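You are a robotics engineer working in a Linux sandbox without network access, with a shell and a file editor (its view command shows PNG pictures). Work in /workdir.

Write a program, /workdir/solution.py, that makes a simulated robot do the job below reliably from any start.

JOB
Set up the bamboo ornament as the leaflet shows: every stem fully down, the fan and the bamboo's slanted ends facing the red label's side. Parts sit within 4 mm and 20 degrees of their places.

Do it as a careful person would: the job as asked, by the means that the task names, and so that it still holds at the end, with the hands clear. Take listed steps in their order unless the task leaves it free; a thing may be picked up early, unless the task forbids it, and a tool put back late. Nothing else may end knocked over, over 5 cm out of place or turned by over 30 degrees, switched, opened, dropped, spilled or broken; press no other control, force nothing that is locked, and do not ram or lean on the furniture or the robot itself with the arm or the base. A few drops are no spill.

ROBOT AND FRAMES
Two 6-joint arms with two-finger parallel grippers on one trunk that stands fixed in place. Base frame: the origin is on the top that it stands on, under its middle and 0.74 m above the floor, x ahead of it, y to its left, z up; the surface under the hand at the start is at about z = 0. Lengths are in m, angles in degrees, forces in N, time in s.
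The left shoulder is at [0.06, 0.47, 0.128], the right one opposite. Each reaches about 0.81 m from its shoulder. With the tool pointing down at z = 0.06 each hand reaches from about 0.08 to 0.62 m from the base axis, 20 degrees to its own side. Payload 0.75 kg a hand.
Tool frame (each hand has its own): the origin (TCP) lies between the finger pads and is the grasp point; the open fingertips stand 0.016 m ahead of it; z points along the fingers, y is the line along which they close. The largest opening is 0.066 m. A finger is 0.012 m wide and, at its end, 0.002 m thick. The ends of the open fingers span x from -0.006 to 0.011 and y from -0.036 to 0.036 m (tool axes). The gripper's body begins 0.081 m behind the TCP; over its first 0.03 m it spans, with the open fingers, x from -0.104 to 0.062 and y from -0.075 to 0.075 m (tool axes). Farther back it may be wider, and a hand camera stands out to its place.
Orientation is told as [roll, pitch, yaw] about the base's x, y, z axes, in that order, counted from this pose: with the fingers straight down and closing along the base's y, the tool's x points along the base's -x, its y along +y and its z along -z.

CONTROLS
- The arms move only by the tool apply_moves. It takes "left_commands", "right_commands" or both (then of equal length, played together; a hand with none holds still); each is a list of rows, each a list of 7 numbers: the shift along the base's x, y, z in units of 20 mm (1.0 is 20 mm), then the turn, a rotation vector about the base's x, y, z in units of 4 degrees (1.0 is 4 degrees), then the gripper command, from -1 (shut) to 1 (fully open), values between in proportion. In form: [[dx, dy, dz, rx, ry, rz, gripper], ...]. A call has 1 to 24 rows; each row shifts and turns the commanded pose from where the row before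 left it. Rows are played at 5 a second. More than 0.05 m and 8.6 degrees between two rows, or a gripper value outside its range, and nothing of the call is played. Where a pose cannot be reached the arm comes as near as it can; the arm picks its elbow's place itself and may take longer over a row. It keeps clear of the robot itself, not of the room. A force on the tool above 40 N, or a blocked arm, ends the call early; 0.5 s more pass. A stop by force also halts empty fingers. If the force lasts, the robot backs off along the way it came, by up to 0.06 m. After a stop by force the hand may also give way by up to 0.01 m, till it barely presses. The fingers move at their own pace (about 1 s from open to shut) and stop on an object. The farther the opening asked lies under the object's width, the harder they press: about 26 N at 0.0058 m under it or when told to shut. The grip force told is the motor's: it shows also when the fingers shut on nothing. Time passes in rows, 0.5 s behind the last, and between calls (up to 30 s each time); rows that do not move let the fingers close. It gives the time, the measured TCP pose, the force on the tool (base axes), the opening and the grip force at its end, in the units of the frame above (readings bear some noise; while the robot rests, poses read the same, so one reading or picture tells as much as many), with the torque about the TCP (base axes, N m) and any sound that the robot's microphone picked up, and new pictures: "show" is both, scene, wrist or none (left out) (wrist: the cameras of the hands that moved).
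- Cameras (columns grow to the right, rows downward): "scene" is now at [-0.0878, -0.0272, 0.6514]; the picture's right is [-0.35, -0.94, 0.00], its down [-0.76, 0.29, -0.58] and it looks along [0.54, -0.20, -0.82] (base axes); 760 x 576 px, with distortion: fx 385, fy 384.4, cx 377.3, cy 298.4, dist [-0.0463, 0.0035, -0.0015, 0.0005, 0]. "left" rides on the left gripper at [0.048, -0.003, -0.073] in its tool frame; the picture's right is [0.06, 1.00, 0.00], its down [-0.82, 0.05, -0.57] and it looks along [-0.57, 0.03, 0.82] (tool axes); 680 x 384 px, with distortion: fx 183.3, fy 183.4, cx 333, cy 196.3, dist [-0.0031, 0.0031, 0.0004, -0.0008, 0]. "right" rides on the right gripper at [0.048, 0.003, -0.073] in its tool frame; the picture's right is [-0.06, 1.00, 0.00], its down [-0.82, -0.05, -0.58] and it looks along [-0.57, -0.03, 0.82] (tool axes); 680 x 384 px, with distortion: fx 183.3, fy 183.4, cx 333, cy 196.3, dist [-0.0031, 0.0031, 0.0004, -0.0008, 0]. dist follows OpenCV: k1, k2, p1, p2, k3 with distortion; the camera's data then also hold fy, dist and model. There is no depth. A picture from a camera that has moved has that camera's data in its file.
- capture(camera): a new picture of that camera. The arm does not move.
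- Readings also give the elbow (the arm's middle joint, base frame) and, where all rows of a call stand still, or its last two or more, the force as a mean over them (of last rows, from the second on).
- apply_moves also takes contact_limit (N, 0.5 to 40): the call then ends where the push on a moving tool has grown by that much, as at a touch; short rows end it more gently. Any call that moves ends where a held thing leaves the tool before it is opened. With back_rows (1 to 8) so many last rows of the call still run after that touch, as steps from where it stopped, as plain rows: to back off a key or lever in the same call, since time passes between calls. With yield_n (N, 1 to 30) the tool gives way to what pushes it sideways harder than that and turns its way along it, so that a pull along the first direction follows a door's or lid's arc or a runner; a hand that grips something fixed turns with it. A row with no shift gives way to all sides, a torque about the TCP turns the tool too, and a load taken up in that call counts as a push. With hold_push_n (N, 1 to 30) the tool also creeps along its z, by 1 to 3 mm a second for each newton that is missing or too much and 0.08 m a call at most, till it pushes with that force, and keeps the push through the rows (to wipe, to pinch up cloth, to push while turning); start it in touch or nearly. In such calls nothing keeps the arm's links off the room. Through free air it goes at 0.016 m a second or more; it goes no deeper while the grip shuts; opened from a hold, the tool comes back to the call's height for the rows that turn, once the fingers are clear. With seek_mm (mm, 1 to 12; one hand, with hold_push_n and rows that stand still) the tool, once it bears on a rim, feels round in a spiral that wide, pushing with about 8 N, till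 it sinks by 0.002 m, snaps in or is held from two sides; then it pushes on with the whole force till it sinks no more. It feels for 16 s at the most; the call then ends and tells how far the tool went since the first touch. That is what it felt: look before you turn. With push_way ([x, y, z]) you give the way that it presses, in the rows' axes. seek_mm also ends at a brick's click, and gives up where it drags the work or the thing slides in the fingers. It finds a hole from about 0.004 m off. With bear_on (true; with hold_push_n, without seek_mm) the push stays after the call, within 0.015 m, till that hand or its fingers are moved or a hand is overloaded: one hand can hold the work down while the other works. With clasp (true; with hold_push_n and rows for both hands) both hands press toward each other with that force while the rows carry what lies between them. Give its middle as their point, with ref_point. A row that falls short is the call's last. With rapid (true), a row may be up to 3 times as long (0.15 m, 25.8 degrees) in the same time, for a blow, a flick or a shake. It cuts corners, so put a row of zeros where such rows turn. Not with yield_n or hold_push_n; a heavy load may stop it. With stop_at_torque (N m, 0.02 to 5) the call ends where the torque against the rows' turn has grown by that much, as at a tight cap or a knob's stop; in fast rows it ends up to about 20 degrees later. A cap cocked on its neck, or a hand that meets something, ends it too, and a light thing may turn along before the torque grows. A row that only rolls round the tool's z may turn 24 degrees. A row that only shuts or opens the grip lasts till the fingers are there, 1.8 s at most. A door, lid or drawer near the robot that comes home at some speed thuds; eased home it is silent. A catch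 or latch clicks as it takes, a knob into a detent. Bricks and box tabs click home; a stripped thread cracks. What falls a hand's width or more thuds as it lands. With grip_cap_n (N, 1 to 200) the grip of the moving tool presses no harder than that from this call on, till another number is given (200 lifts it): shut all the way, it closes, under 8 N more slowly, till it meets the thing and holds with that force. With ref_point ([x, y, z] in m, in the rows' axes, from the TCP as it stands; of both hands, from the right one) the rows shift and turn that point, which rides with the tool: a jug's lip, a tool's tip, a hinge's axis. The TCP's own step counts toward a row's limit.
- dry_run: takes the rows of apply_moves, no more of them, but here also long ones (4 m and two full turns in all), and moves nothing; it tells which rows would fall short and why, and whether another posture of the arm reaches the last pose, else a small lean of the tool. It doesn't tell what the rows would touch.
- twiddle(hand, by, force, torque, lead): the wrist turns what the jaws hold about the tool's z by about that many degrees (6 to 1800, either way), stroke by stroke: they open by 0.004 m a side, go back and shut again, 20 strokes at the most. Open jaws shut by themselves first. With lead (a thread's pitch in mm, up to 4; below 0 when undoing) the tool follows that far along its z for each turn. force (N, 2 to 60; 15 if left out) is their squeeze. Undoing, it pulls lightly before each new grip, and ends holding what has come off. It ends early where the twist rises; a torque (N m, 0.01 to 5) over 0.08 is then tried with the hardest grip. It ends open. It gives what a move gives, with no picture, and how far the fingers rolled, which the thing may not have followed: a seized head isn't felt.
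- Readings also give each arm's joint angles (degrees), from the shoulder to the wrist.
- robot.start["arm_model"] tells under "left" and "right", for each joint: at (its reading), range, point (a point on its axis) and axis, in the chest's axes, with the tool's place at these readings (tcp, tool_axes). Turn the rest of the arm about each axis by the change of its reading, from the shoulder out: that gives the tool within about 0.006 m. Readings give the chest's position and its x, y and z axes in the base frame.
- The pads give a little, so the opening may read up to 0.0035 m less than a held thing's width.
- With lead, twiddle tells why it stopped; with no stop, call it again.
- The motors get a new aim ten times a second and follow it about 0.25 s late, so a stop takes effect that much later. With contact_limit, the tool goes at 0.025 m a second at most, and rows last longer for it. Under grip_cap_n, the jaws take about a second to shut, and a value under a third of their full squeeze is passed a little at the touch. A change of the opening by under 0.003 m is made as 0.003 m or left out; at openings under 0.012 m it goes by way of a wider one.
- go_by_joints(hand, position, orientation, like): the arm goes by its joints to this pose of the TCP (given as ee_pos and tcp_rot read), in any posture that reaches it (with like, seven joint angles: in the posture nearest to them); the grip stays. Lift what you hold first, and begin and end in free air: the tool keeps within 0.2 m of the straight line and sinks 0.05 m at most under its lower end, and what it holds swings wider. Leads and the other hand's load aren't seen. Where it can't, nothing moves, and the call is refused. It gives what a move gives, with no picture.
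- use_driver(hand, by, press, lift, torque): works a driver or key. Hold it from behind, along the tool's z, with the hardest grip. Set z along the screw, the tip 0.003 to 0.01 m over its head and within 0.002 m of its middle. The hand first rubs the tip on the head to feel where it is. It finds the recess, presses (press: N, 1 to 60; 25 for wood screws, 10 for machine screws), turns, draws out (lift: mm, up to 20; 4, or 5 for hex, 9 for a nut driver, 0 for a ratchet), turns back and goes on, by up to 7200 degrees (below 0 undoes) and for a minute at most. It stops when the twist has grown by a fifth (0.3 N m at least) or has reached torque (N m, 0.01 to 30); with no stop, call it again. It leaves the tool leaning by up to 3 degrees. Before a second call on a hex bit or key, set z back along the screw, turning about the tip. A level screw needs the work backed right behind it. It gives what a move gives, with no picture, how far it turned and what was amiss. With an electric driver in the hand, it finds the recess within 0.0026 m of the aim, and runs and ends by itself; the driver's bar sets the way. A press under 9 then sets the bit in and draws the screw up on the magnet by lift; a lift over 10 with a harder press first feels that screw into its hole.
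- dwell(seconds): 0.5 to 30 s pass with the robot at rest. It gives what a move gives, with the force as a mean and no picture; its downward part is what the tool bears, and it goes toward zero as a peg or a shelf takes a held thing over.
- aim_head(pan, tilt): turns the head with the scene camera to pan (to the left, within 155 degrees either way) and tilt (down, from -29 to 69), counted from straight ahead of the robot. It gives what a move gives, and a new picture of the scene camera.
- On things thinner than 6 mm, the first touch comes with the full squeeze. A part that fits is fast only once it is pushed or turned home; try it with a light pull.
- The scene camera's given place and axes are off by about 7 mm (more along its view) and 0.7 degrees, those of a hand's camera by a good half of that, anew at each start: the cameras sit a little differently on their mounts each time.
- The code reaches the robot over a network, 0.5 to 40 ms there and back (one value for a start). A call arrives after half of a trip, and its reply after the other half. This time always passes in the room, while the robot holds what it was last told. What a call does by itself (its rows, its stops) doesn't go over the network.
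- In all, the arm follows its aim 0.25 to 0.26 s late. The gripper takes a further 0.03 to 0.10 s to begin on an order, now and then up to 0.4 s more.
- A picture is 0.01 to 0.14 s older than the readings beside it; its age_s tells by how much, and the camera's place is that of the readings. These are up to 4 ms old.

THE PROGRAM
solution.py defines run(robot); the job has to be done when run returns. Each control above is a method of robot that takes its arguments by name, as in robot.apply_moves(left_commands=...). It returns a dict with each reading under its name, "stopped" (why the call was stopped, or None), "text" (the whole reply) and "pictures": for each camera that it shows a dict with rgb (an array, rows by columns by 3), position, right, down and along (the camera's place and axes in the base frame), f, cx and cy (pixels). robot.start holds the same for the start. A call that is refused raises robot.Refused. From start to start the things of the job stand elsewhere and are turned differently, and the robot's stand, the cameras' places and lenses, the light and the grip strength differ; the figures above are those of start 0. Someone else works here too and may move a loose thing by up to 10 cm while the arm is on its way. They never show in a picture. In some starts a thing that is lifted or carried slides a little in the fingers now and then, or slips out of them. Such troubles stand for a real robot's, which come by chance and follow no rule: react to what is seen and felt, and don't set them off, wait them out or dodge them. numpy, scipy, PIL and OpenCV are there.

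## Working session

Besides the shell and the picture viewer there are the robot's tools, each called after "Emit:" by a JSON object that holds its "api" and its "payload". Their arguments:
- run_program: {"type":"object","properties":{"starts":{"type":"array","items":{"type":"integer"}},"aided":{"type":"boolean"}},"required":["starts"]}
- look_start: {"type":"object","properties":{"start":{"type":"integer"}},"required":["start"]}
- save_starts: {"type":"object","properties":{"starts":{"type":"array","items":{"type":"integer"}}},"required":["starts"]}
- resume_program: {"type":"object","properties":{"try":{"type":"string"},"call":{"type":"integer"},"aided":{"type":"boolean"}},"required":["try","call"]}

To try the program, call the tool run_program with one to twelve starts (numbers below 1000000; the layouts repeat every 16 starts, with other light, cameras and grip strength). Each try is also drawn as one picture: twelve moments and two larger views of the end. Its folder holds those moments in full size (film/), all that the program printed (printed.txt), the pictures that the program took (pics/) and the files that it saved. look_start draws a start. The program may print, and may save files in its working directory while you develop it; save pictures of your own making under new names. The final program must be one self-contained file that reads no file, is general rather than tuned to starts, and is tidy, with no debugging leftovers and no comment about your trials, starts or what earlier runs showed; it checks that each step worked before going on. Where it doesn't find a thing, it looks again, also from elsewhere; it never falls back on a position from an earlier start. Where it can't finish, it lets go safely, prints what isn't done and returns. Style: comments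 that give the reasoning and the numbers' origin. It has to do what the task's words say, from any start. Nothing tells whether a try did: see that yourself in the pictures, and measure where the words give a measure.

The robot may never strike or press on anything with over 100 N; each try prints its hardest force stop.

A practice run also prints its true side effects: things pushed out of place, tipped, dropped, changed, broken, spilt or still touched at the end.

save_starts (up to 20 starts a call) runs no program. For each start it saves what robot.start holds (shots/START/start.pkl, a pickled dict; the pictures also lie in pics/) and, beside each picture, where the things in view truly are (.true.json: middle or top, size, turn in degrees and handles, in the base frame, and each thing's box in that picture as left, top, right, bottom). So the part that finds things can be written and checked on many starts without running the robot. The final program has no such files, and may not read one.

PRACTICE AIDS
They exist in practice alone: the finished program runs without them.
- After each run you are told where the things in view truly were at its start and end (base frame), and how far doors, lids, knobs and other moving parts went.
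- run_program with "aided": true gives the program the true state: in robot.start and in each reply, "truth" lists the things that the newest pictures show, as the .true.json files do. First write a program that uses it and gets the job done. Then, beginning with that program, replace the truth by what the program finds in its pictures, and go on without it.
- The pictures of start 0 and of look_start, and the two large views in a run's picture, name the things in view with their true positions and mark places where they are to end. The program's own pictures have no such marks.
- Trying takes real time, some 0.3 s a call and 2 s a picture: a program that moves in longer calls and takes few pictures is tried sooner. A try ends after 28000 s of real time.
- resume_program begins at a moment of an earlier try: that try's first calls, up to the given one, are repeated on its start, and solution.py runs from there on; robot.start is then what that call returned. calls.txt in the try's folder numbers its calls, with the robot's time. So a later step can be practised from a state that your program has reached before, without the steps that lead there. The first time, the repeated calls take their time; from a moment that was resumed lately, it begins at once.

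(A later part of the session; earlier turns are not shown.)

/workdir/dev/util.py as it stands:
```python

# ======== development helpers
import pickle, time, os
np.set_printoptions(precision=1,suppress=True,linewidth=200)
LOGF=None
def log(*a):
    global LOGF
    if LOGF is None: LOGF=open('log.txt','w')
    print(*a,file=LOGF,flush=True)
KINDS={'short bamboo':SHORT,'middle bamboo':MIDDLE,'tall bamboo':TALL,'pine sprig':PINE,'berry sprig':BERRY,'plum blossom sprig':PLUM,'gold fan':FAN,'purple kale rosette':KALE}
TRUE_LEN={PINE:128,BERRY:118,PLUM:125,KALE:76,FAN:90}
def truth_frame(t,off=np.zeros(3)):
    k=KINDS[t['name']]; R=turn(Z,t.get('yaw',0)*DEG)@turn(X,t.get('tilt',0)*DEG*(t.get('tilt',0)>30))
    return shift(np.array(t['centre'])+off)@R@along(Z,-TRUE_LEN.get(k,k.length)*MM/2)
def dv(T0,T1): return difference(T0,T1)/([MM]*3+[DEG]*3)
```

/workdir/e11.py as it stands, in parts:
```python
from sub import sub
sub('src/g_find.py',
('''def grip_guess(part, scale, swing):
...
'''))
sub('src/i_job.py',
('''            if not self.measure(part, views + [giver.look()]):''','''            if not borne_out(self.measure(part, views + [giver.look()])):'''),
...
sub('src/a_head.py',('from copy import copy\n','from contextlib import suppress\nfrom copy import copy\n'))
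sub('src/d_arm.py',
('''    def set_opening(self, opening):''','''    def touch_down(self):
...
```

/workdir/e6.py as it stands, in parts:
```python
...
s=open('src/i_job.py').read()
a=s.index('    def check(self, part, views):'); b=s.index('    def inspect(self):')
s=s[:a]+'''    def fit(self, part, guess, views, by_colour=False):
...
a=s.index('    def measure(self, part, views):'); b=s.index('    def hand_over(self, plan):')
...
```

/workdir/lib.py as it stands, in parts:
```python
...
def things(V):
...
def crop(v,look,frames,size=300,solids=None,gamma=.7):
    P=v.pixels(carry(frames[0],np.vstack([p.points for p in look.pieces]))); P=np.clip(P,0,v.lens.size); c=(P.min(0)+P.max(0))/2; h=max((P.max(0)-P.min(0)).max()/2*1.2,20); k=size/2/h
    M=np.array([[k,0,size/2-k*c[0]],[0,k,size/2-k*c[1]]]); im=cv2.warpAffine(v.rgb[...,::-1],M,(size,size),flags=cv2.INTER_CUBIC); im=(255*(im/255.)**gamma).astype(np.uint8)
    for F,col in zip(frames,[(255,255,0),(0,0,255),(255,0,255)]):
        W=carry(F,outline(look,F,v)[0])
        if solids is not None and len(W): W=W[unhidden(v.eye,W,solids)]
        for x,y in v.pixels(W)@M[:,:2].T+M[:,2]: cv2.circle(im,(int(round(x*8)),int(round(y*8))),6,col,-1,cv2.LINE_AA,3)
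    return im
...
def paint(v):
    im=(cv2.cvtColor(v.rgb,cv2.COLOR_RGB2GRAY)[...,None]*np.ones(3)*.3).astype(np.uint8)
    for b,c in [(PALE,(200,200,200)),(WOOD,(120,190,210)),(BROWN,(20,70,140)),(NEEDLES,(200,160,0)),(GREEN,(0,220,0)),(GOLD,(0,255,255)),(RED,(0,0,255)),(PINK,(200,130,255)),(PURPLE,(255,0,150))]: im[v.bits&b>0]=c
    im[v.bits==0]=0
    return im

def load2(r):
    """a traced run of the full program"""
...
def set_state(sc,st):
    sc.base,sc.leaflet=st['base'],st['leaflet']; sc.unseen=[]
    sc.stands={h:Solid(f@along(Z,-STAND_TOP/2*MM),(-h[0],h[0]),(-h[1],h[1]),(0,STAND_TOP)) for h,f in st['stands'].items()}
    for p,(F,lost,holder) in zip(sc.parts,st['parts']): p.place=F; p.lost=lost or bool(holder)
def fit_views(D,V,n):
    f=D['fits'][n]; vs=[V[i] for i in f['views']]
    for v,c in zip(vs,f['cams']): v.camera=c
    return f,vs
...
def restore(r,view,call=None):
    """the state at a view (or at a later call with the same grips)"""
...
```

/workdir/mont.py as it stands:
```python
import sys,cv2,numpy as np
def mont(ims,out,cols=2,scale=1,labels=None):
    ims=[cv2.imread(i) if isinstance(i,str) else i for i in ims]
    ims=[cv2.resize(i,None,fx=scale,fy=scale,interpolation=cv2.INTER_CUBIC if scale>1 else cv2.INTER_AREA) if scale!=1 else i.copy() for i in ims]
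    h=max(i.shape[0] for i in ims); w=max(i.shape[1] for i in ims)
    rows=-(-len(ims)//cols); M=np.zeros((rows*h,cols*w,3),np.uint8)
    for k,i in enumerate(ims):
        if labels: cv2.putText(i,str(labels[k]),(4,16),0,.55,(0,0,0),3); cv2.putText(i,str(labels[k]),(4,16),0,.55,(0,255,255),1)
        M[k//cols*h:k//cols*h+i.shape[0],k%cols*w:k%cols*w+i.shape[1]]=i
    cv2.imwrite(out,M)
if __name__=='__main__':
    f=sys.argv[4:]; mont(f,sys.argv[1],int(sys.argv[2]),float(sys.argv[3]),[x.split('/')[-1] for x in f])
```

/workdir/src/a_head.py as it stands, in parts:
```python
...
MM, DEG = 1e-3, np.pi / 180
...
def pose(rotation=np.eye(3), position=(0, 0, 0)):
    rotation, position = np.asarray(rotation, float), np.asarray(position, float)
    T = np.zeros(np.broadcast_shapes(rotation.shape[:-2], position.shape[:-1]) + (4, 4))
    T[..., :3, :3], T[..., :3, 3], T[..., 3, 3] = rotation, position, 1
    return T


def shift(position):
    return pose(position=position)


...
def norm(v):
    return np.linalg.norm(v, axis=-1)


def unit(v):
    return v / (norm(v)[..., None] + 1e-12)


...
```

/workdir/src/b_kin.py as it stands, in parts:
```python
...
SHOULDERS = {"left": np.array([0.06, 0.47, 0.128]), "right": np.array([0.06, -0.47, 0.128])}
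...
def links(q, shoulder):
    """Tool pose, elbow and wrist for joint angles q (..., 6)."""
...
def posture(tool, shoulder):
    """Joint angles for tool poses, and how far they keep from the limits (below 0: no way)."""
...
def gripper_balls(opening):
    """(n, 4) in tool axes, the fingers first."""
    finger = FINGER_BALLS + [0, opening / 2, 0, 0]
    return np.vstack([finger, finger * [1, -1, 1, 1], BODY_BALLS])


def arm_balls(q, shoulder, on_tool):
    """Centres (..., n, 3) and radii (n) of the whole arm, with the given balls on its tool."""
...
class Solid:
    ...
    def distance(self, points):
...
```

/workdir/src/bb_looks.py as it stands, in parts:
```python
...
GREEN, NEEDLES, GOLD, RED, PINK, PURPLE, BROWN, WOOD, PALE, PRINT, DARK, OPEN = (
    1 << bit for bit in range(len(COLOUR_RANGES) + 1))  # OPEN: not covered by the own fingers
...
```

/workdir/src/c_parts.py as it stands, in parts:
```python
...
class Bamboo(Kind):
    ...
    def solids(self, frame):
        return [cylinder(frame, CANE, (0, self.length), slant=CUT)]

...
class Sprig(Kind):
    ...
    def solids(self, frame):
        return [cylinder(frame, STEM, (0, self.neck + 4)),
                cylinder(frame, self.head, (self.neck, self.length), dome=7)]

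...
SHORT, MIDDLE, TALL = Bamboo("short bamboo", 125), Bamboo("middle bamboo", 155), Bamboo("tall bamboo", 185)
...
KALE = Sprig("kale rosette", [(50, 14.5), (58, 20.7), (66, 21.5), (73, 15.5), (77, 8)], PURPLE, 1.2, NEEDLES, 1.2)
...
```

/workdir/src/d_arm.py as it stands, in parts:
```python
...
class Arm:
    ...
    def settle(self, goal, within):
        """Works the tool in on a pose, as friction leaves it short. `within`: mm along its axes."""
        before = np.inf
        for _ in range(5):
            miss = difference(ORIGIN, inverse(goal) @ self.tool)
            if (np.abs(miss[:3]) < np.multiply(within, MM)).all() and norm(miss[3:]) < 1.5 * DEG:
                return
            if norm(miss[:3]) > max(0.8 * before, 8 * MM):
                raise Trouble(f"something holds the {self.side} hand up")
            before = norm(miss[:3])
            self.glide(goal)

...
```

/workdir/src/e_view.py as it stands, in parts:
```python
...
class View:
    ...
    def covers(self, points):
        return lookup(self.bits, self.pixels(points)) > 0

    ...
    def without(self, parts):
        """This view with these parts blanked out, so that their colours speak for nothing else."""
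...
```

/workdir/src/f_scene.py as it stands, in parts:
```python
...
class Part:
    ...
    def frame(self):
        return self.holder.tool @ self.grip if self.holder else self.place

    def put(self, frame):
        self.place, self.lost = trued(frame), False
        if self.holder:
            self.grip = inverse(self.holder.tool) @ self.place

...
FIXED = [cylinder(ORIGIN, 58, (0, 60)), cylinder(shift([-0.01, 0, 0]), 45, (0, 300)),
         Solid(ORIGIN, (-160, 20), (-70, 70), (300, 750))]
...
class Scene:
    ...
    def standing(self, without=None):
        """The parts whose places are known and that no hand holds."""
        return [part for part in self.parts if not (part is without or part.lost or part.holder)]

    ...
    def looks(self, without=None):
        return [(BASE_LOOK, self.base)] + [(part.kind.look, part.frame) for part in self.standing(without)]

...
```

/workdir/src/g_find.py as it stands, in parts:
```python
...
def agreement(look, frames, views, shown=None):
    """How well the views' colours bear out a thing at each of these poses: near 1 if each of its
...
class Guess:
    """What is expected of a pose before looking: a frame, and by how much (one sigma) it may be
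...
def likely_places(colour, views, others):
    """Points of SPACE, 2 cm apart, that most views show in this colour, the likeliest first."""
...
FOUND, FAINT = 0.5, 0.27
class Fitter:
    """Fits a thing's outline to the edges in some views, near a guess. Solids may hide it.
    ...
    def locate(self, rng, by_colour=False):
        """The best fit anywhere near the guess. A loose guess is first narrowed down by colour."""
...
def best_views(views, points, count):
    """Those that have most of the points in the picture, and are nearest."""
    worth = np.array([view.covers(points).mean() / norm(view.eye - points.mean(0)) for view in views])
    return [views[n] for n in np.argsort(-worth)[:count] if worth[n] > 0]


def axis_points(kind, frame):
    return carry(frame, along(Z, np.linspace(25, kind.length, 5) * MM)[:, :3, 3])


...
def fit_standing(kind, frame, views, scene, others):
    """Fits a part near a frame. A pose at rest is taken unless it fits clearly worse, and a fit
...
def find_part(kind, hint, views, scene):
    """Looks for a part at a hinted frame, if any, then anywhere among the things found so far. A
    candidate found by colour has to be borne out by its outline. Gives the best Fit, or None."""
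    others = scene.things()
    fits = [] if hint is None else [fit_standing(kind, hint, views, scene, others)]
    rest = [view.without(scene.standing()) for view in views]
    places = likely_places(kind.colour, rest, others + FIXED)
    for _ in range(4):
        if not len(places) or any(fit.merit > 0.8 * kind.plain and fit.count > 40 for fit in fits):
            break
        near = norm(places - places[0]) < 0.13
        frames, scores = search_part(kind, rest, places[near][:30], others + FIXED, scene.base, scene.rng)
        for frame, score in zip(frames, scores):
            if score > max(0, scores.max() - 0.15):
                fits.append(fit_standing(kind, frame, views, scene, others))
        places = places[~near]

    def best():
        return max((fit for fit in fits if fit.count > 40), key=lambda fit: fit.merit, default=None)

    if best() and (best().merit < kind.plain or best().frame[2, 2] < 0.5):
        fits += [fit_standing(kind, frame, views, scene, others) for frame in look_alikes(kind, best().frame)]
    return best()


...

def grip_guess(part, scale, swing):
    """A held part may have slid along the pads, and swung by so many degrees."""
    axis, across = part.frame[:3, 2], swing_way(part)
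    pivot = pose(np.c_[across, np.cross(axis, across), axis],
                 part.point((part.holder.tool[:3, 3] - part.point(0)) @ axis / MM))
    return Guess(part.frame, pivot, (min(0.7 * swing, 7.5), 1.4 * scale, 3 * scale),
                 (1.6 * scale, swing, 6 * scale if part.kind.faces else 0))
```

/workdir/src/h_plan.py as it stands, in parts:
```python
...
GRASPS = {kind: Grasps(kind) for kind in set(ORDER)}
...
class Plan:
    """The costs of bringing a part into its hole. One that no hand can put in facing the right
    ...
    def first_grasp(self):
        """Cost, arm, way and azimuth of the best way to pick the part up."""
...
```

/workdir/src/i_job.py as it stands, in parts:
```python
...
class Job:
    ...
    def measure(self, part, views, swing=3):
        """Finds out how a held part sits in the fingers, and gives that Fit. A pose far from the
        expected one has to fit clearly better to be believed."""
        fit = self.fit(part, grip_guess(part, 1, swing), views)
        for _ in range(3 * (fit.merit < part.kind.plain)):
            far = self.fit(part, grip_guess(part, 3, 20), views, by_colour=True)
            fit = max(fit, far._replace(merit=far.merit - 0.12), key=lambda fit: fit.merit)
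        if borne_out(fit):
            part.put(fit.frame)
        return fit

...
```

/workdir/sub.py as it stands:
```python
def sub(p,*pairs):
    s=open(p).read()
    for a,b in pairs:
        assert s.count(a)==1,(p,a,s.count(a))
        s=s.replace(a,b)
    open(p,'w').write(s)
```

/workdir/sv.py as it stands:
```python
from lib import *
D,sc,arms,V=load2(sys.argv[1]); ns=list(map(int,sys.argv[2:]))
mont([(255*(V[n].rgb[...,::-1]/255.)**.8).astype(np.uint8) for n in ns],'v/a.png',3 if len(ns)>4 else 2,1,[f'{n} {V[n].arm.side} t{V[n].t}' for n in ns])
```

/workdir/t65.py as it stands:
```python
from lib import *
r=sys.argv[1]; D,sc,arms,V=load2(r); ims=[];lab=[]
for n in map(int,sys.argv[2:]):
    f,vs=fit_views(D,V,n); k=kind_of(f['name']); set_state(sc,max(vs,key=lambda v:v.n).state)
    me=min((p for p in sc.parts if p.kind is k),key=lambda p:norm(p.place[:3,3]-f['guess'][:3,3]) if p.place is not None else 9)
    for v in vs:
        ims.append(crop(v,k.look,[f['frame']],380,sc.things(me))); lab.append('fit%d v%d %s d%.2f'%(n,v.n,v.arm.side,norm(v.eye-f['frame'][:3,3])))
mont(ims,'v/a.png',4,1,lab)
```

```bash
cd /workdir && cat > t102.py <<'E'
from lib import *
D,sc,arms,V=load2('021_start134')
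n=[i for i,d in enumerate(D['views']) if d['tag']=='search' and d['t']>804][0]; print(n)
set_state(sc,D['views'][n+3]['state']); S=[V[i] for i in range(n,n+20)]
F=shift([.468,.07,0]); 
print([(v.n,v.arm.side[0],int(v.covers(axis_points(KALE,F)).sum()),round(norm(v.eye-F[:3,3]),2)) for v in S])
rest=[v.without(sc.standing()) for v in S]
pl=likely_places(PURPLE,rest,sc.things()+FIXED); print(len(pl),pl[:8]/MM)
vs=best_views(S,axis_points(KALE,F),6)
f=fit_standing(KALE,F,S,sc,sc.things()); print(f.merit,f.count,f.frame[:3,3]/MM, agreement(KALE.look,f.frame[None],rest))
print([(np.round(s.frame[:3,3]/MM).tolist(),round(s.distance(np.array([[.468,.07,.06]]))[0]/MM)) for s in sc.things() if s.distance(np.array([[.468,.07,.06]]))[0]<.06])
import copy as cp
ims=[crop(v,KALE.look,[f.frame],300,gamma=1) for v in vs]; p=[]
for v in vs:
    w=cp.copy(v); w.rgb=paint(v)[...,::-1]; p.append(crop(w,KALE.look,[f.frame],300,gamma=1))
cv2.imwrite('v/a.png',np.vstack([np.hstack(ims),np.hstack(p)]))
E
python t102.py
```

```text
131
[(131, 'l', 5, np.float64(0.23)), (132, 'l', 5, np.float64(0.38)), (133, 'r', 5, np.float64(0.29)), (134, 'r', 5, np.float64(0.65)), (135, 'r', 0, np.float64(0.65)), (136, 'l', 5, np.float64(0.27)), (137, 'r', 0, np.float64(0.49)), (138, 'r', 0, np.float64(0.76)), (139, 'l', 5, np.float64(0.21)), (140, 'r', 0, np.float64(0.45)), (141, 'r', 5, np.float64(0.61)), (142, 'r', 0, np.float64(0.21)), (143, 'r', 5, np.float64(0.59)), (144, 'r', 5, np.float64(0.78)), (145, 'l', 5, np.float64(0.3)), (146, 'r', 0, np.float64(0.41)), (147, 'r', 0, np.float64(0.55)), (148, 'r', 4, np.float64(0.34)), (149, 'r', 0, np.float64(0.53)), (150, 'r', 5, np.float64(0.61))]
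0 []
0.28029968718097104 371 [470.5  68.    0.5] [-0.5]
[]
```

View /workdir/v/a.png

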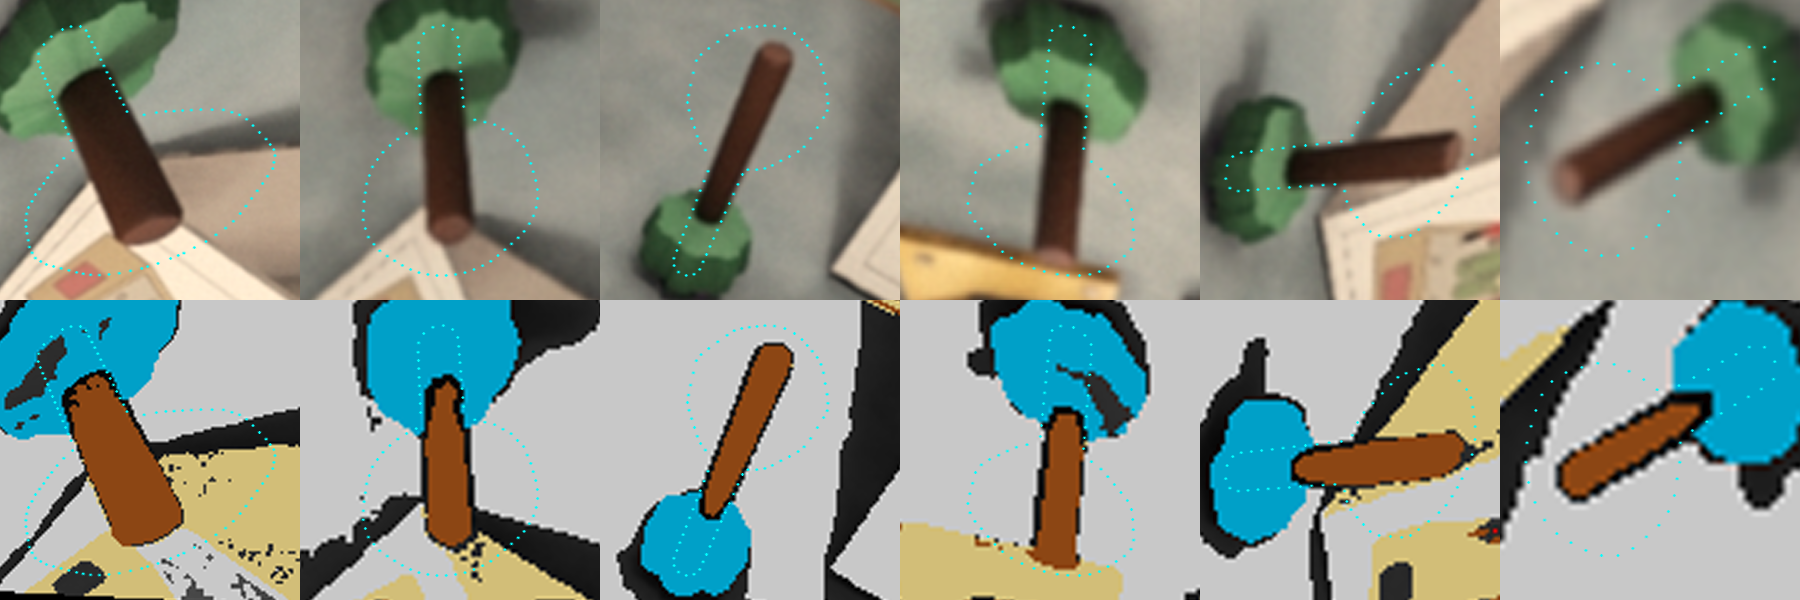

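```bash
cd /workdir && python - <<'E'
from sub import sub
sub('src/g_find.py',
('''    places = likely_places(kind.colour, rest, others + FIXED)
''','''    colours = (PURPLE, NEEDLES) if kind is KALE else (kind.colour,)  # on its head it is all green
    places = np.vstack([likely_places(colour, rest, others + FIXED) for colour in colours])
'''))
E
cat > t103.py <<'E'
from lib import *
D,sc,arms,V=load2('021_start134')
ns=[i for i,d in enumerate(D['views']) if d['tag']=='search' and D['views'][i-1]['tag']!='search']
for n in ns[:6]:
    set_state(sc,D['views'][n+3]['state']); hint=sc.parts[8].place; o=[]
    for k in 5,8,11:
        t=time.time(); f=find_part(KALE,hint,[V[i] for i in range(n,n+k)],sc); o.append('%.2f %s %s %.0fs'%(f.merit,(f.frame[:3,3]/MM).round(),f.frame[:3,2].round(1),time.time()-t))
    print(n,o)
n=ns[0]; set_state(sc,D['views'][n+3]['state']); f=find_part(KALE,None,[V[i] for i in range(n,n+11)],sc); p=sc.parts[8]; p.put(f.frame)
A=[arms['right'],arms['left']]
D,sc,arms,V=restore('021_start134',n+3); A=[arms['right'],arms['left']]; p=sc.parts[8]; p.put(f.frame)
for whim in 0,1,2:
    c,arm,w,az=Plan(A,p,8,whim).first_grasp(); G=GRASPS[KALE]; print(c,arm.side,G.height[w],G.tilt[w],G.depth[w],az)
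E
python t103.py; cat t54.py | head -20; python - <<'E'
from lib import *
D,sc,arms,V=load2('021_start134')
for i in range(120,133):
    d=D['views'][i]; print(i,d['tag'],d['t'],d['call'],[(np.round(np.array(t['centre'])*1000).tolist(),t.get('tilt')) for t in d['truth'] or [] if 'kale' in t['name']])
print([(i,[(np.round(np.array(t['centre'])*1000).tolist(),t.get('tilt')) for t in d['truth'] or [] if 'kale' in t['name']]) for i,d in enumerate(D['views'][:120]) if any('kale' in t['name'] for t in d['truth'] or [])][-4:])
E
```

```text
131 ['1.11 [470.  69.  74.] [-0.  0. -1.] 2s', '1.12 [470.  69.  75.] [-0. -0. -1.] 3s', '1.18 [470.  69.  74.] [-0.  0. -1.] 4s']
151 ['1.14 [470.  69.  75.] [-0.  0. -1.] 3s', '1.22 [469.  70.  75.] [ 0. -0. -1.] 4s', '1.18 [470.  69.  74.] [ 0. -0. -1.] 3s']
173 ['1.21 [470.  69.  76.] [ 0.  0. -1.] 1s', '1.10 [470.  71.  74.] [ 0. -0. -1.] 2s', '1.06 [470.  70.  75.] [-0. -0. -1.] 2s']
193 ['1.14 [470.  70.  75.] [-0. -0. -1.] 2s', '1.10 [470.  70.  75.] [-0. -0. -1.] 2s', '1.09 [470.  70.  74.] [-0. -0. -1.] 2s']
213 ['1.19 [470.  70.  75.] [-0.  0. -1.] 1s', '1.11 [470.  69.  74.] [ 0.  0. -1.] 2s', '1.12 [470.  69.  74.] [ 0.  0. -1.] 2s']
233 ['1.15 [470.  70.  75.] [ 0. -0. -1.] 2s', '1.09 [469.  68.  76.] [ 0.  0. -1.] 2s', '1.10 [469.  68.  76.] [ 0.  0. -1.] 2s']
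15.648220784538024 left 16.0 155.0 0.0 5
15.751795798248683 left 16.0 155.0 0.0 5
15.855214792886377 left 16.0 155.0 0.0 4
from lib import *
np.set_printoptions(precision=1,suppress=True,linewidth=200)
D,sc,arms,V=load2(sys.argv[1]); a,b=int(sys.argv[2]),int(sys.argv[3])
for n,m in enumerate(D['moves'][a-1:b],a):
    arm=arms[m[0]]; arm.reading=m[2]; T=arm.tool
    tips=carry(T,gripper_balls(m[4])[[0,3,len(FINGER_BALLS),len(FINGER_BALLS)+3],:3])[:,2]/MM
    print(n,m[0][0],m[1] and (np.sum(m[1],0)[:3]*20),len(m[1] or []),'tcp',T[:3,3]/MM,'z',T[:3,2],'tips',tips,'F',m[3],'w %.1f'%(m[4]/MM),'q',arm.q/DEG)
print({s:(a.errors[:6]/DEG,a.errors[6:9]/MM) for s,a in arms.items()})
120 pick 754.5 337 []
121 pick 761.9 344 []
122 insert 766.6 346 []
123 insert 774.6 348 []
124 insert 777.6 351 []
125 insert 778.6 352 []
126 insert 785.2 360 []
127 insert 786.2 361 []
128 insert 789.5 363 []
129 insert 790.5 364 []
130 pick 804.1 368 [([451.0, 50.0, 37.0], 146)]
131 search 820.3 373 [([465.0, 68.0, 38.0], 180)]
132 search 825.2 374 [([465.0, 68.0, 38.0], 180)]
[(116, [([549.0, 103.0, 38.0], 0)]), (117, [([549.0, 103.0, 38.0], 0)]), (118, [([549.0, 103.0, 38.0], 0)]), (119, [([549.0, 103.0, 38.0], 0)])]
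```

```bash
cd /workdir && python t54.py 021_start134 365 368 | cut -c1-220; cat > t104.py <<'E'
from lib import *
r,a,b=sys.argv[1],int(sys.argv[2]),int(sys.argv[3]); P=np.array(eval(sys.argv[4]))*MM
D,sc,arms,V=load2(r); mv=D['moves']; K=KALE.solids(shift(P*[1,1,0]))
for n in range(a,b+1):
    m=mv[n-1]; arm=arms[m[0]]; prev=[x for x in mv[:n-1] if x[0]==m[0]][-1]; T=prev[2][1].copy(); o=[]
    for row in m[1] or []:
        T=pose(Rotation.from_rotvec(np.array(row[3:6])*4*DEG).as_matrix()@T[:3,:3],T[:3,3]+np.array(row[:3])*.02)
        q=posture(T,SHOULDERS[m[0]])[0]+arm.errors[:6]; c,rad=arm_balls(q,arm.shoulder,gripper_balls(m[4]))
        o.append(round(min((s.distance(c)-rad).min() for s in K)/MM))
    print(n,m[0],m[5],o)
E
python t104.py 021_start134 365 368 "(554,105,0)"; python summ.py 021 | cut -c1-200 | grep -v start134 | head -60
```

```text
365 r [-139.  -316.8  177.4] 16 tcp [ 269.2 -468.5  362.3] z [ 0. -0. -1.] tips [347.3 347.2 347.3 347.2] F [4.4 0.4 4. ] w 17.0 q [  1.2 -22.8  86.1  -0.1 116.1   0.9]
366 l [0. 0. 0.] 1 tcp [427. -78.  93.] z [-0.  -0.8 -0.6] tips [82.3 89.4 84.2 91.2] F [-5.4  6.6  0.3] w 23.0 q [-45.8  44.1  64.9 -60.8  43.6 -92.6]
367 l [ 92.  162.1 -20.6] 24 tcp [507.5  80.   65.9] z [ 0.7  0.4 -0.5] tips [59.2 51.9 60.1 52.8] F [ 1.5 -3.   3.6] w 23.0 q [ -57.9   53.6   53.6   60.6   79.5 -106.3]
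368 l [  3.3   1.3 -21.1] 4 tcp [510.9  82.1  44.2] z [ 0.8  0.4 -0.5] tips [38.1 30.7 38.5 31.1] F [ 0.4 -3.3  3.5] w 23.0 q [ -57.8   55.3   55.5   62.9   77.4 -107.9]
{'right': (array([-1. , -0.1, -0.2,  3.6, -1.4, -1.5]), array([ 0. , -2.3, -0.5])), 'left': (array([ 0.9,  0. ,  0.2, -2.4, -1.5, -0.5]), array([-0. ,  2.3, -0.4]))}
365 right 795.9 [269, 286, 309, 335, 362, 391, 422, 453, 485, 517, 550, 582, 611, 633, 649, 657]
366 left 797.2 [68]
367 left 802.8 [68, 68, 68, 69, 69, 69, 70, 72, 76, 79, 83, 89, 97, 110, 104, 89, 78, 74, 80, 88, 54, 30, 15, 12]
368 left 804.1 [18, 21, 21, 21]
## 021_start124 ['END 730.2 346 pictures 126 cpu 95.5377832 r 99316.33773159981 []']
  35 0 short [143 c34 cpu32 r98279] insert ('left', 'turned 210')
  61 0 short base True [0.8 1.3 0. ]
  171 4 pine  base True [2.6 0.5 0.1]
  184 4 pine  base True [-1.3 -0. 0.1]
  235 6 plum  base True [-1.1 -0.4 -0. ]
  258 7 gold  base True [ 1.1 0.8 -0. ]
## 021_start125 ['END 739.8 343 pictures 115 cpu 92.880338626 r 99308.28573083878 []']
  58 1 middl base True [-1.6 -0.8 -0.1]
  81 2 tall  base True [2.1 0.1 0. ]
  104 3 pine  base True [-0.2 2.4 0.1]
  110 3 pine  base True [-2. -1.2 0. ]
  122 3 pine  lower (0.2 -0.1 11.5|2.1) (0.1 0.5 7.2|3.1) (-0.2 0.1 3.3|3.7) (-0.1 0.2 2.9|5.6) (0.1 0.5 2.9|8.5) (0.6 0.9 2.9|-0.1)
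  131 3 pine  base True [ 1.1 -0.9 -0.2]
  150 4 pine  base False [0. 0. 0.]
  238 7 gold  base True [-0.4 -1.8 -0.3]
  280 8 kale  base True [ 1.2 1. -0. ]
## 021_start126 ['END 869.3 358 pictures 129 cpu 157.088835974 r 99585.87275695801 []']
  75 1 middl [256 c72 cpu56 r98507] recover ('TROUBLE', Unseen('the middle bamboo is not seen in the fingers'), [0.0259, 0.0659])
  76 1 middl [260 c73 cpu56 r98513] put_down
  77 1 middl [279 c80 cpu57 r98542] search
  88 1 middl [324 c91 cpu62 r98598] take_stock 5
## 021_start127 ['END 667.2 313 pictures 113 cpu 86.93247018 r 99249.966953516 []']
## 021_start129 ['END 671.2 314 pictures 115 cpu 87.655928801 r 99221.1092274189 []']
  83 2 tall  base True [-1.2 -0.6 0. ]
  86 2 tall  base True [1.4 0.8 0. ]
  109 3 pine  base False [0. 0. 0.]
## 021_start130 ['END 681.2 323 pictures 114 cpu 83.560348464 r 99255.82566142082 []']
  144 4 pine  lower (-0.2 0.9 6.7|2.9) (0.4 0.0 3.2|3.0) (0.8 -0.3 0.1|3.8) (1.6 0.3 -0.7|8.2) (1.0 0.3 -0.6|-3.8)
## 021_start131 ['END 721.2 323 pictures 116 cpu 106.888360945 r 99317.24683570862 []']
## 021_start133 ['END 693.8 311 pictures 118 cpu 104.060944456 r 99297.08570241928 []']
  37 0 short [171 c39 cpu47 r98333] insert ('right', 'turned 240')
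  38 0 short base True [-1.3 -0.6 -0. ]
  48 0 short base True [ 1.3 -0.1 -0. ]
  130 2 tall  base True [-0.3 2.3 -0. ]
  133 2 tall  base True [ 0.1 -2.9 -0.3]
  161 3 pine  base True [ 1.4 -0. -0.1]
  293 6 plum  base True [0.4 1. 0. ]
  299 6 plum  lower (0.0 1.3 7.7|1.6) (0.0 -0.3 4.4|1.3) (1.0 -0.3 0.9|1.8) (1.0 -0.4 -1.6|5.3) (1.3 0.8 -1.7|10.2) (1.4 0.9 -1.7|-2.3)
  340 8 kale  [804 c368 cpu129 r99452] recover ('TROUBLE', Trouble('the kale rosette is not where it was'), [0.017, 0.023])
  341 8 kale  [804 c368 cpu129 r99452] search
  353 8 kale  [844 c378 cpu137 r99508] take_stock 5
  369 8 kale  kale rosette LOST
  371 8 kale  [951 c403 cpu148 r99642] search
  384 8 kale  [990 c412 cpu153 r99689] take_stock 5
  402 8 kale  kale rosette LOST
  404 8 kale  [1131 c442 cpu174 r99871] search
  416 8 kale  [1170 c450 cpu179 r99922] take_stock 5
  433 8 kale  kale rosette LOST
  435 8 kale  [1296 c479 cpu191 r71] search
  447 8 kale  [1340 c488 cpu198 r127] take_stock 5
  463 8 kale  kale rosette LOST
  465 8 kale  [1470 c517 cpu210 r285] search
  477 8 kale  [1519 c529 cpu215 r347] take_stock 5
  494 8 kale  kale rosette LOST
  496 8 kale  [1662 c560 cpu241 r530] search
  508 8 kale  [1712 c572 cpu248 r592] take_stock 5
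  524 8 kale  kale rosette LOST
  526 8 kale  [1855 c603 cpu271 r794] search
  538 8 kale  [1890 c611 cpu276 r840] take_stock 5
```

```bash
cd /workdir && python - <<'E'
from lib import *
np.set_printoptions(precision=1,suppress=True,linewidth=200)
D,sc,arms,V=load2('021_start134'); mv=D['moves']; K=KALE.solids(shift([.554,.105,0]))
for n in 367,368:
    m=mv[n-1]; arm=arms[m[0]]; prev=[x for x in mv[:n-1] if x[0]==m[0]][-1]; T=prev[2][1].copy()
    for i,row in enumerate(m[1]):
        T=pose(Rotation.from_rotvec(np.array(row[3:6])*4*DEG).as_matrix()@T[:3,:3],T[:3,3]+np.array(row[:3])*.02)
        q=posture(T,SHOULDERS[m[0]])[0]+arm.errors[:6]; c,rad=arm_balls(q,arm.shoulder,gripper_balls(m[4])); d=np.min([s.distance(c)-rad for s in K],0); W=links(q,arm.shoulder)[0]
        if i>12 or n==368: print(n,i,W[:3,3]/MM,W[:3,2],'gap %.0f ball %d'%(d.min()/MM,d.argmin()),c[d.argmin()]/MM,q/DEG)
E
grep -B3 -A3 "not where it was" runs/021_start136/log.txt | cut -c1-200 | head -12;  sed -n 60,76p runs/021_start126/log.txt | cut -c1-200; grep -B12 -A2 "TROUBLE" runs/021_start139/log.txt | cut -c1-200
```

```text
367 13 [436.2  14.5  70.1] [ 0.3 -0.  -1. ] gap 110 ball 82 [463.2  78.6 196.7] [ -54.7   44.8   52.2   12.8   71.8 -101. ]
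367 14 [445.6  26.8  79.6] [ 0.4  0.  -0.9] gap 104 ball 38 [459.   18.8  80.1] [ -55.5   44.8   51.5   19.7   74.4 -101.5]
367 15 [455.   38.6  92.1] [ 0.4  0.1 -0.9] gap 89 ball 30 [470.6  31.9  81.9] [ -56.2   44.7   50.8   26.7   77.1 -101.9]
367 16 [463.7  49.9 107.5] [ 0.5  0.2 -0.8] gap 78 ball 30 [480.2  44.1  98.3] [ -57.    44.7   50.1   33.6   79.8 -102.3]
367 17 [471.3  60.4 125.8] [ 0.6  0.3 -0.8] gap 74 ball 30 [488.7  55.6 117.6] [ -57.8   44.6   49.4   40.5   82.6 -102.8]
367 18 [477.4  70.1 146.5] [ 0.6  0.3 -0.7] gap 80 ball 33 [491.4  61.9 133.6] [ -58.6   44.6   48.7   47.4   85.5 -103.2]
367 19 [482.2  77.9 163.6] [ 0.7  0.4 -0.6] gap 88 ball 33 [497.5  70.9 151.5] [ -59.2   44.8   48.3   53.7   87.8 -103.7]
367 20 [493.7  81.9 131. ] [ 0.7  0.4 -0.6] gap 54 ball 33 [509.2  75.4 118.6] [ -58.5   47.8   50.4   56.4   85.4 -105.4]
367 21 [501.4  82.5 101.8] [ 0.7  0.4 -0.5] gap 30 ball 33 [517.   76.2  89.5] [ -58.2   50.5   52.    59.    83.1 -107.1]
367 22 [506.8  83.6  77. ] [ 0.7  0.4 -0.5] gap 15 ball 30 [525.6  80.3  71.9] [ -58.    52.9   53.3   61.1   81.1 -108.5]
367 23 [510.   84.9  58.9] [ 0.8  0.4 -0.5] gap 12 ball 30 [528.8  81.3  53.9] [ -57.8   54.5   54.4   62.6   79.7 -109.5]
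368 0 [509.6  81.2  51.7] [ 0.8  0.4 -0.5] gap 18 ball 30 [528.   77.1  46. ] [ -57.8   54.8   54.5   61.8   78.3 -107.1]
368 1 [510.5  81.9  44.6] [ 0.8  0.4 -0.5] gap 21 ball 30 [528.9  77.7  38.8] [ -57.8   55.4   55.    62.3   77.7 -107.5]
368 2 [510.5  81.9  44.6] [ 0.8  0.4 -0.5] gap 21 ball 30 [528.9  77.7  38.8] [ -57.8   55.4   55.    62.3   77.7 -107.5]
368 3 [510.5  81.9  44.6] [ 0.8  0.4 -0.5] gap 21 ball 30 [528.9  77.7  38.8] [ -57.8   55.4   55.    62.3   77.7 -107.5]
     first_grasp -> cost 2.9
[459 c157 cpu94 r98791] pick ('right', 'tall bamboo', 'h146 t0 d0 az70', 'TRUE [-0.8 -1.2 -0. ] tilt 0/1 yaw -62.0/-61')
      fit#160 tall  [65] 0.41/209  [-0.2  0.2  0.1  0.1 -0.1  0.3] TRUE [-0.8 -1.4 -0.2] tilt 0/1 yaw -62.0/-60 col -0.13
[464 c159 cpu95 r98798] recover ('TROUBLE', Trouble('the tall bamboo is not where it was'), [0.0473, 0.066])
[464 c159 cpu95 r98798] search 
      fit#161 block [66, 69, 70, 68, 67] 0.51/570  [-0.7  0.8  0.   0.   0.   2.6] 
      fit#162 short [66, 67, 68, 69, 70] 0.29/55  [ 3.6 -0.7 -0.2 -1.2  1.7 -0.5] TRUE [ 1.1 -3.3  1. ] tilt 0/2 yaw 131.0/130 col 0.27
     pick -> width 25.9 force [ -8.  -16.2  -4.9]
     seating -> cost 0.5
[225 c65 cpu48 r98445] insert ('right', 'turned 0')
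      fit#75 middl [30, 31] 0.22/291  [-0.2 -0.  -2.4  0.4 -0.2 -9.8] TRUE [  0.6   0.3 -22.2] tilt 2/1 yaw 9.0/5
      fit#76 middl [30, 31] 0.23/302  [  0.7  -0.2  -3.2   0.6   0.8 -13. ] TRUE [ -0.1   0.1 -21.4] tilt 2/1 yaw 9.0/1
      fit#77 middl [30, 31] 0.29/244  [  4.5   2.2 -12.2  -4.3 -13.   14.8] TRUE [ -5.6  -4.4 -12.9] tilt 2/14 yaw 9.0/30
      fit#78 middl [30, 31] 0.31/150  [ 10.4   2.   -3.2  -4.2 -31.   -6.5] TRUE [-14.3  -7.3 -23.3] tilt 2/32 yaw 9.0/6
      fit#79 middl [30, 31, 32] 0.22/319  [-0.1 -0.1 -2.5  0.3  0.6 -8.7] TRUE [  0.7   0.5 -22. ] tilt 2/1 yaw 9.0/6
      fit#80 middl [30, 31, 32] 0.24/323  [  1.5  -0.7  -4.1   0.7   2.  -14.6] TRUE [ -0.7   0.3 -20.5] tilt 2/2 yaw 9.0/-0
      fit#81 middl [30, 31, 32] 0.25/329  [  2.7  -1.5  -7.1   1.6   2.8 -16.8] TRUE [ -1.9   0.4 -17.4] tilt 2/3 yaw 9.0/-2
      fit#82 middl [30, 31, 32] 0.36/145  [  5.4   1.2  -5.   -2.2 -31.2 -14.7] TRUE [ -9.9  -4.4 -21.4] tilt 2/32 yaw 9.0/-3
      fit#83 middl [30, 31, 32, 33] 0.26/401  [  1.9  -0.   -3.    0.1   2.2 -12.8] TRUE [ -0.7  -0.4 -21.5] tilt 1/1 yaw 9.0/2
      fit#84 middl [30, 31, 32, 33] 0.31/404  [  2.1  -0.2  -3.1   0.1   2.3 -15.4] TRUE [ -0.9  -0.3 -21.4] tilt 1/2 yaw 9.0/-1
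      fit#85 middl [30, 31, 32, 33] 0.30/402  [  2.2  -0.3  -3.2   0.2   2.3 -15.6] TRUE [ -1.1  -0.3 -21.3] tilt 1/2 yaw 9.0/-1
      fit#86 middl [30, 31, 32, 33] 0.31/404  [  2.1  -0.1  -3.2   0.1   2.3 -14.9] TRUE [ -0.9  -0.3 -21.4] tilt 1/2 yaw 9.0/-1
[256 c72 cpu56 r98507] recover ('TROUBLE', Unseen('the middle bamboo is not seen in the fingers'), [0.0259, 0.0659])
[260 c73 cpu56 r98513] put_down 
[302 c122 cpu54 r98515] pick ('left', 'tall bamboo', 'h146 t50 d0 az60', 'TRUE [-1.  -0.6  0.7] tilt 0/1 yaw -39.0/-40')
      fit#75 tall  [47] 0.98/237  [-0.2 -1.3  0.7 -0.8  0.1  0.8] TRUE [-0.   0.3  0. ] tilt 0/0 yaw -39.0/-39 col 0.65
       settle [-0.5 -0.5  0.   0.7 -1.2  0.5] 0 [-0.5 -0.5  0.   0.7 -1.2  0.5]
       settle [ 0.5  0.   0.6  0.   0.5 -0. ] 0 [ 0.5  0.   0.6  0.   0.5 -0. ]
       shut 26.1 29.8
      fit#76 tall  [48] 0.97/225  [-0.   0.2  0.1 -0.1  0.1 -0. ] TRUE [ 0.6  0.9 -1. ] tilt 0/0 yaw -39.0/-40
      fit#77 block [48] 0.00/0  [0. 0. 0. 0. 0. 0.] 
     pick -> width 26.1 force [-0.8  0.1 -4.8]
     seating -> cost 1.4
[321 c131 cpu55 r98540] insert ('left', 'turned 0')
      fit#78 tall  [49, 50] 0.99/259  [ 0.4 -0.6 -0.6  0.2  0.3 -0.2] TRUE [ 1.5 -0.2 -0.6] tilt 1/1 yaw 179.0/179
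     sight -> foot [-9.4 -7.5 30.1] axis [-0.6  0.4]
[342 c138 cpu57 r98580] recover ('TROUBLE', Trouble('something holds the left hand up'), [0.066, 0.0261])
     seating -> cost 5.3
[344 c139 cpu57 r98582] insert ('left', 'turned 0')
```

```bash
cd /workdir && python t54.py 021_start139 133 141 | cut -c1-220; grep -A14 "TROUBLE" runs/021_start139/log.txt | cut -c1-200; python sv.py 021_start139 49 50 51 52; python - <<'E'
from lib import *
D,sc,arms,V=restore('021_start126',30); p=sc.parts[1]
for n in 75,79,83:
    f,vs=fit_views(D,V,n)
    for sp in (2,1.4,15),(3,2,20):
        g=Guess(f['guess'],f['pivot'],sp,(1.6,3,6)); o=[]
        for _ in range(3):
            r=Fitter(MIDDLE.look,g,vs,sc.things(p),sc.looks(p)).locate(sc.rng,True); o.append('%.2f z%.1f'%(r.merit,r.steps[2]*sp[2]))
        print(n,sp,o)
E
```

```text
133 l [-210.  -290.7  132.6] 24 tcp [ 120.  -141.1  338.3] z [-0.3 -0.7 -0.6] tips [330.  323.2 331.4 324.6] F [-2.9 14.6 -7. ] w 26.1 q [-75.6  27.5  44.8 -31.7  64.3  35.1]
134 l [ 23.4 -45.3 -96.5] 10 tcp [ 138.4 -188.2  239.6] z [-0.4 -0.7 -0.6] tips [231.3 224.8 231.3 224.7] F [-5.6 15.5 -5.9] w 26.1 q [-73.4  47.1  27.6 -37.   70.8  49.3]
135 l [0. 0. 0.] 2 tcp [ 138.3 -188.3  239.8] z [-0.4 -0.7 -0.6] tips [231.5 225.  231.5 225. ] F [-4.6 15.1 -5.4] w 26.1 q [-73.4  47.2  27.3 -37.   71.   49.3]
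136 r [ -61.8  157.8 -191.6] 24 tcp [ 209.2 -312.8  173.8] z [-0.  0. -1.] tips [159.  158.7 158.7 158.4] F [2.7 1.3 2.5] w 66.0 q [  45.1  -25.5  125.3    1.4   81.3 -120.9]
137 r [-45.8  11.9 -48.9] 11 tcp [ 162.8 -299.9  124.6] z [-0.  0. -1.] tips [108.7 108.4 110.6 110.2] F [2.5 2.9 1. ] w 66.0 q [  56.3  -26.4  135.7    2.6   72.1 -152.9]
138 l [10.8  6.  -8.3] 2 tcp [ 151.1 -184.8  219.5] z [-0.4 -0.6 -0.7] tips [210.8 204.4 211.3 204.8] F [  7.3 -22.1   3.2] w 26.1 q [-72.   46.3  32.7 -38.3  69.   52. ]
139 l None 0 tcp [ 150.9 -184.5  219.7] z [-0.4 -0.6 -0.7] tips [211.  204.5 211.5 205. ] F [  6.5 -20.7   3.1] w 26.1 q [-72.   46.2  32.7 -38.4  69.1  52.1]
140 r [ 118.5 -119.8  187.5] 24 tcp [ 277.5 -419.9  308.1] z [-0.  0. -1.] tips [293.7 293.7 292.4 292.4] F [-4.3 -0.2 -4.6] w 66.0 q [ 12.  -23.4  97.8   1.1 106.1 -33.5]
141 r [ -7.1 -48.9  47.5] 7 tcp [ 269.9 -468.9  357.2] z [ 0.  0. -1.] tips [342.5 342.5 341.9 341.9] F [-4.   1.4 -5.9] w 66.0 q [ -0.2 -22.8  87.3   0.5 115.4  -0.3]
{'right': (array([ 0.3, -0.3,  0.1, -1.2, -1. ,  0.9]), array([-0.3,  0. , -0.1])), 'left': (array([ 0.6, -0.1, -0.3, -2.2, -1. ,  4.7]), array([ 0.3, -0. ,  0.2]))}
[342 c138 cpu57 r98580] recover ('TROUBLE', Trouble('something holds the left hand up'), [0.066, 0.0261])
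     seating -> cost 5.3
[344 c139 cpu57 r98582] insert ('left', 'turned 0')
      fit#79 tall  [51, 52] 0.88/285  [-0.   0.5 -0.  -0.  -0.2 -0. ] TRUE [ 0.8  0.8 -0.2] tilt 0/0 yaw 179.0/178
     sight -> foot [ -9.1 -10.5  15.7] axis [-0.  -0.4]
       settle [-4.8 -1.3 15.5  0.3  0.4 -0.1] 1 [-0.1  0.2 -0.2  0.1  0.2 -0.2]
      fit#80 tall  [53, 54] 0.91/270  [-0.5 -0.1  0.3 -0.4  0.2  0.1] TRUE [ 0.7  0.5 -0.1] tilt 0/1 yaw 179.0/179
     sight -> foot [-0.4  2.3 12.6] axis [ 0.3 -0.5]
     lower (0.9 -1.1 11.2|3.1) (0.8 0.6 -0.6|2.9) (0.2 -0.1 -1.7|2.4) (-0.3 -0.9 -2.1|4.4) (-0.8 -0.1 -7.2|3.2) (-0.7 0.4 -14.7|1.6) (-1.5 -0.3 -14.5|1.4) (-1.6 -0.2 -18.6|2.8)
      fit#81 tall  [55, 56] 0.84/234  [ 0.1 -0.   0.3  0.2  0.3  0.1] TRUE [ 0.9 -0.3 -0.8] tilt 1/0 yaw 179.0/179
     sight -> foot [ -0.8   0.1 -18.7] axis [-0.1  0.1]
      fit#82 tall  [57, 58] 0.78/256  [ 0.2 -0.1  0.3 -0.2 -0.1  1. ] TRUE [ 0.  -0.8  0.2] tilt 0/0 yaw 179.0/-180 col 0.09
     verify -> tall   z 0.3 yaw 1
[377 c163 cpu60 r98655] fill ================ 3 pine sprig
     first_grasp -> cost 3.5
75 (2, 1.4, 15) ['0.52 z-24.8', '0.53 z-24.8', '0.53 z-24.8']
75 (3, 2, 20) ['0.54 z-24.8', '0.54 z-24.8', '0.53 z-24.9']
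79 (2, 1.4, 15) ['0.54 z-25.0', '0.54 z-25.0', '0.54 z-25.0']
79 (3, 2, 20) ['0.55 z-24.9', '0.55 z-25.0', '0.55 z-24.9']
83 (2, 1.4, 15) ['0.60 z-25.1', '0.60 z-25.1', '0.60 z-25.1']
83 (3, 2, 20) ['0.61 z-25.1', '0.61 z-25.1', '0.61 z-25.1']
```

View /workdir/v/a.png

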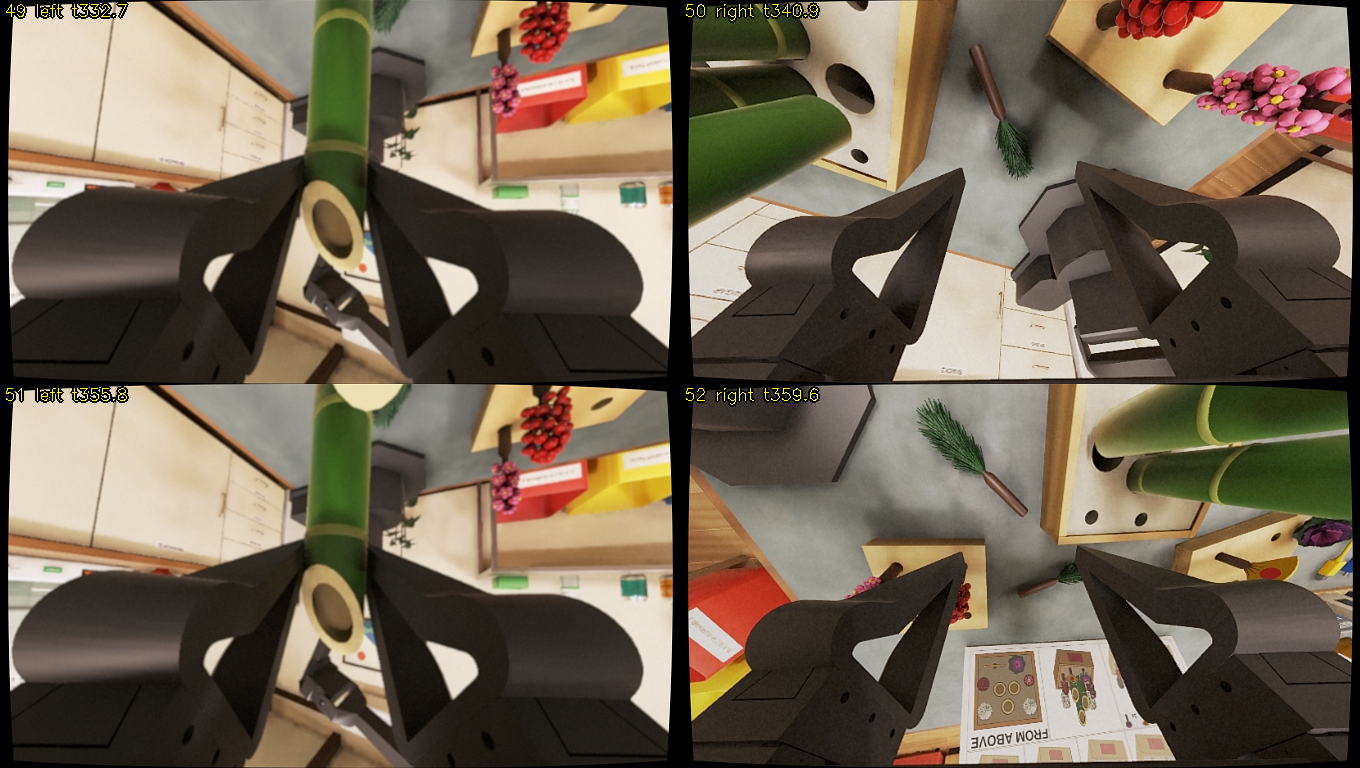

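```bash
cd /workdir && python - <<'E'
from sub import sub
sub('src/g_find.py',
('''def grip_guess(part, scale, swing):
    """A held part may have slid along the pads, and swung by so many degrees."""
''','''def grip_guess(part, scale, swing, slide):
    """A held part may have swung by so many degrees, and slid along its axis by so many mm."""
'''),
('1.4 * scale, 3 * scale),','1.4 * scale, slide),'))
sub('src/i_job.py',
('''        fit = self.fit(part, grip_guess(part, 1, swing), views)
        for _ in range(3 * (fit.merit < part.kind.plain)):
            far = self.fit(part, grip_guess(part, 3, 20), views, by_colour=True)
            fit = max(fit, far._replace(merit=far.merit - 0.12), key=lambda fit: fit.merit)
''','''        fit = self.fit(part, grip_guess(part, 1, swing, 3), views)
        swung = [grip_guess(part, 3, 20, 9)] * 3 * bool(fit.merit < part.kind.plain)
        slid = [grip_guess(part, 1.5, 3, 18)] * bool(fit.merit < FOUND)
        for guess in swung + slid:
            far = self.fit(part, guess, views, by_colour=True)
            fit = max(fit, far._replace(merit=far.merit - 0.12), key=lambda fit: fit.merit)
'''))
sub('src/d_arm.py',
('''        before = np.inf
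        for _ in range(5):
''','''        before = np.zeros(3)
        for _ in range(5):
'''),
('''            if norm(miss[:3]) > max(0.8 * before, 8 * MM):
''','''            if miss[:3] @ unit(before) > max(0.8 * norm(before), 8 * MM):
'''),
('''            before = norm(miss[:3])
''','''            before = miss[:3]
'''))
E
python sv.py 021_start136 64 65 66 67; python t65.py 021_start136 160 >/dev/null; cp v/a.png v/b.png;  python sv.py 021_start126 30 31 32 33; grep -n "^def run" -A3 dev/trace.py
```

```text
120:def run(robot):
121-    try: _run(robot)
122-    except Exception: log(traceback.format_exc()); raise
123-    finally:
```

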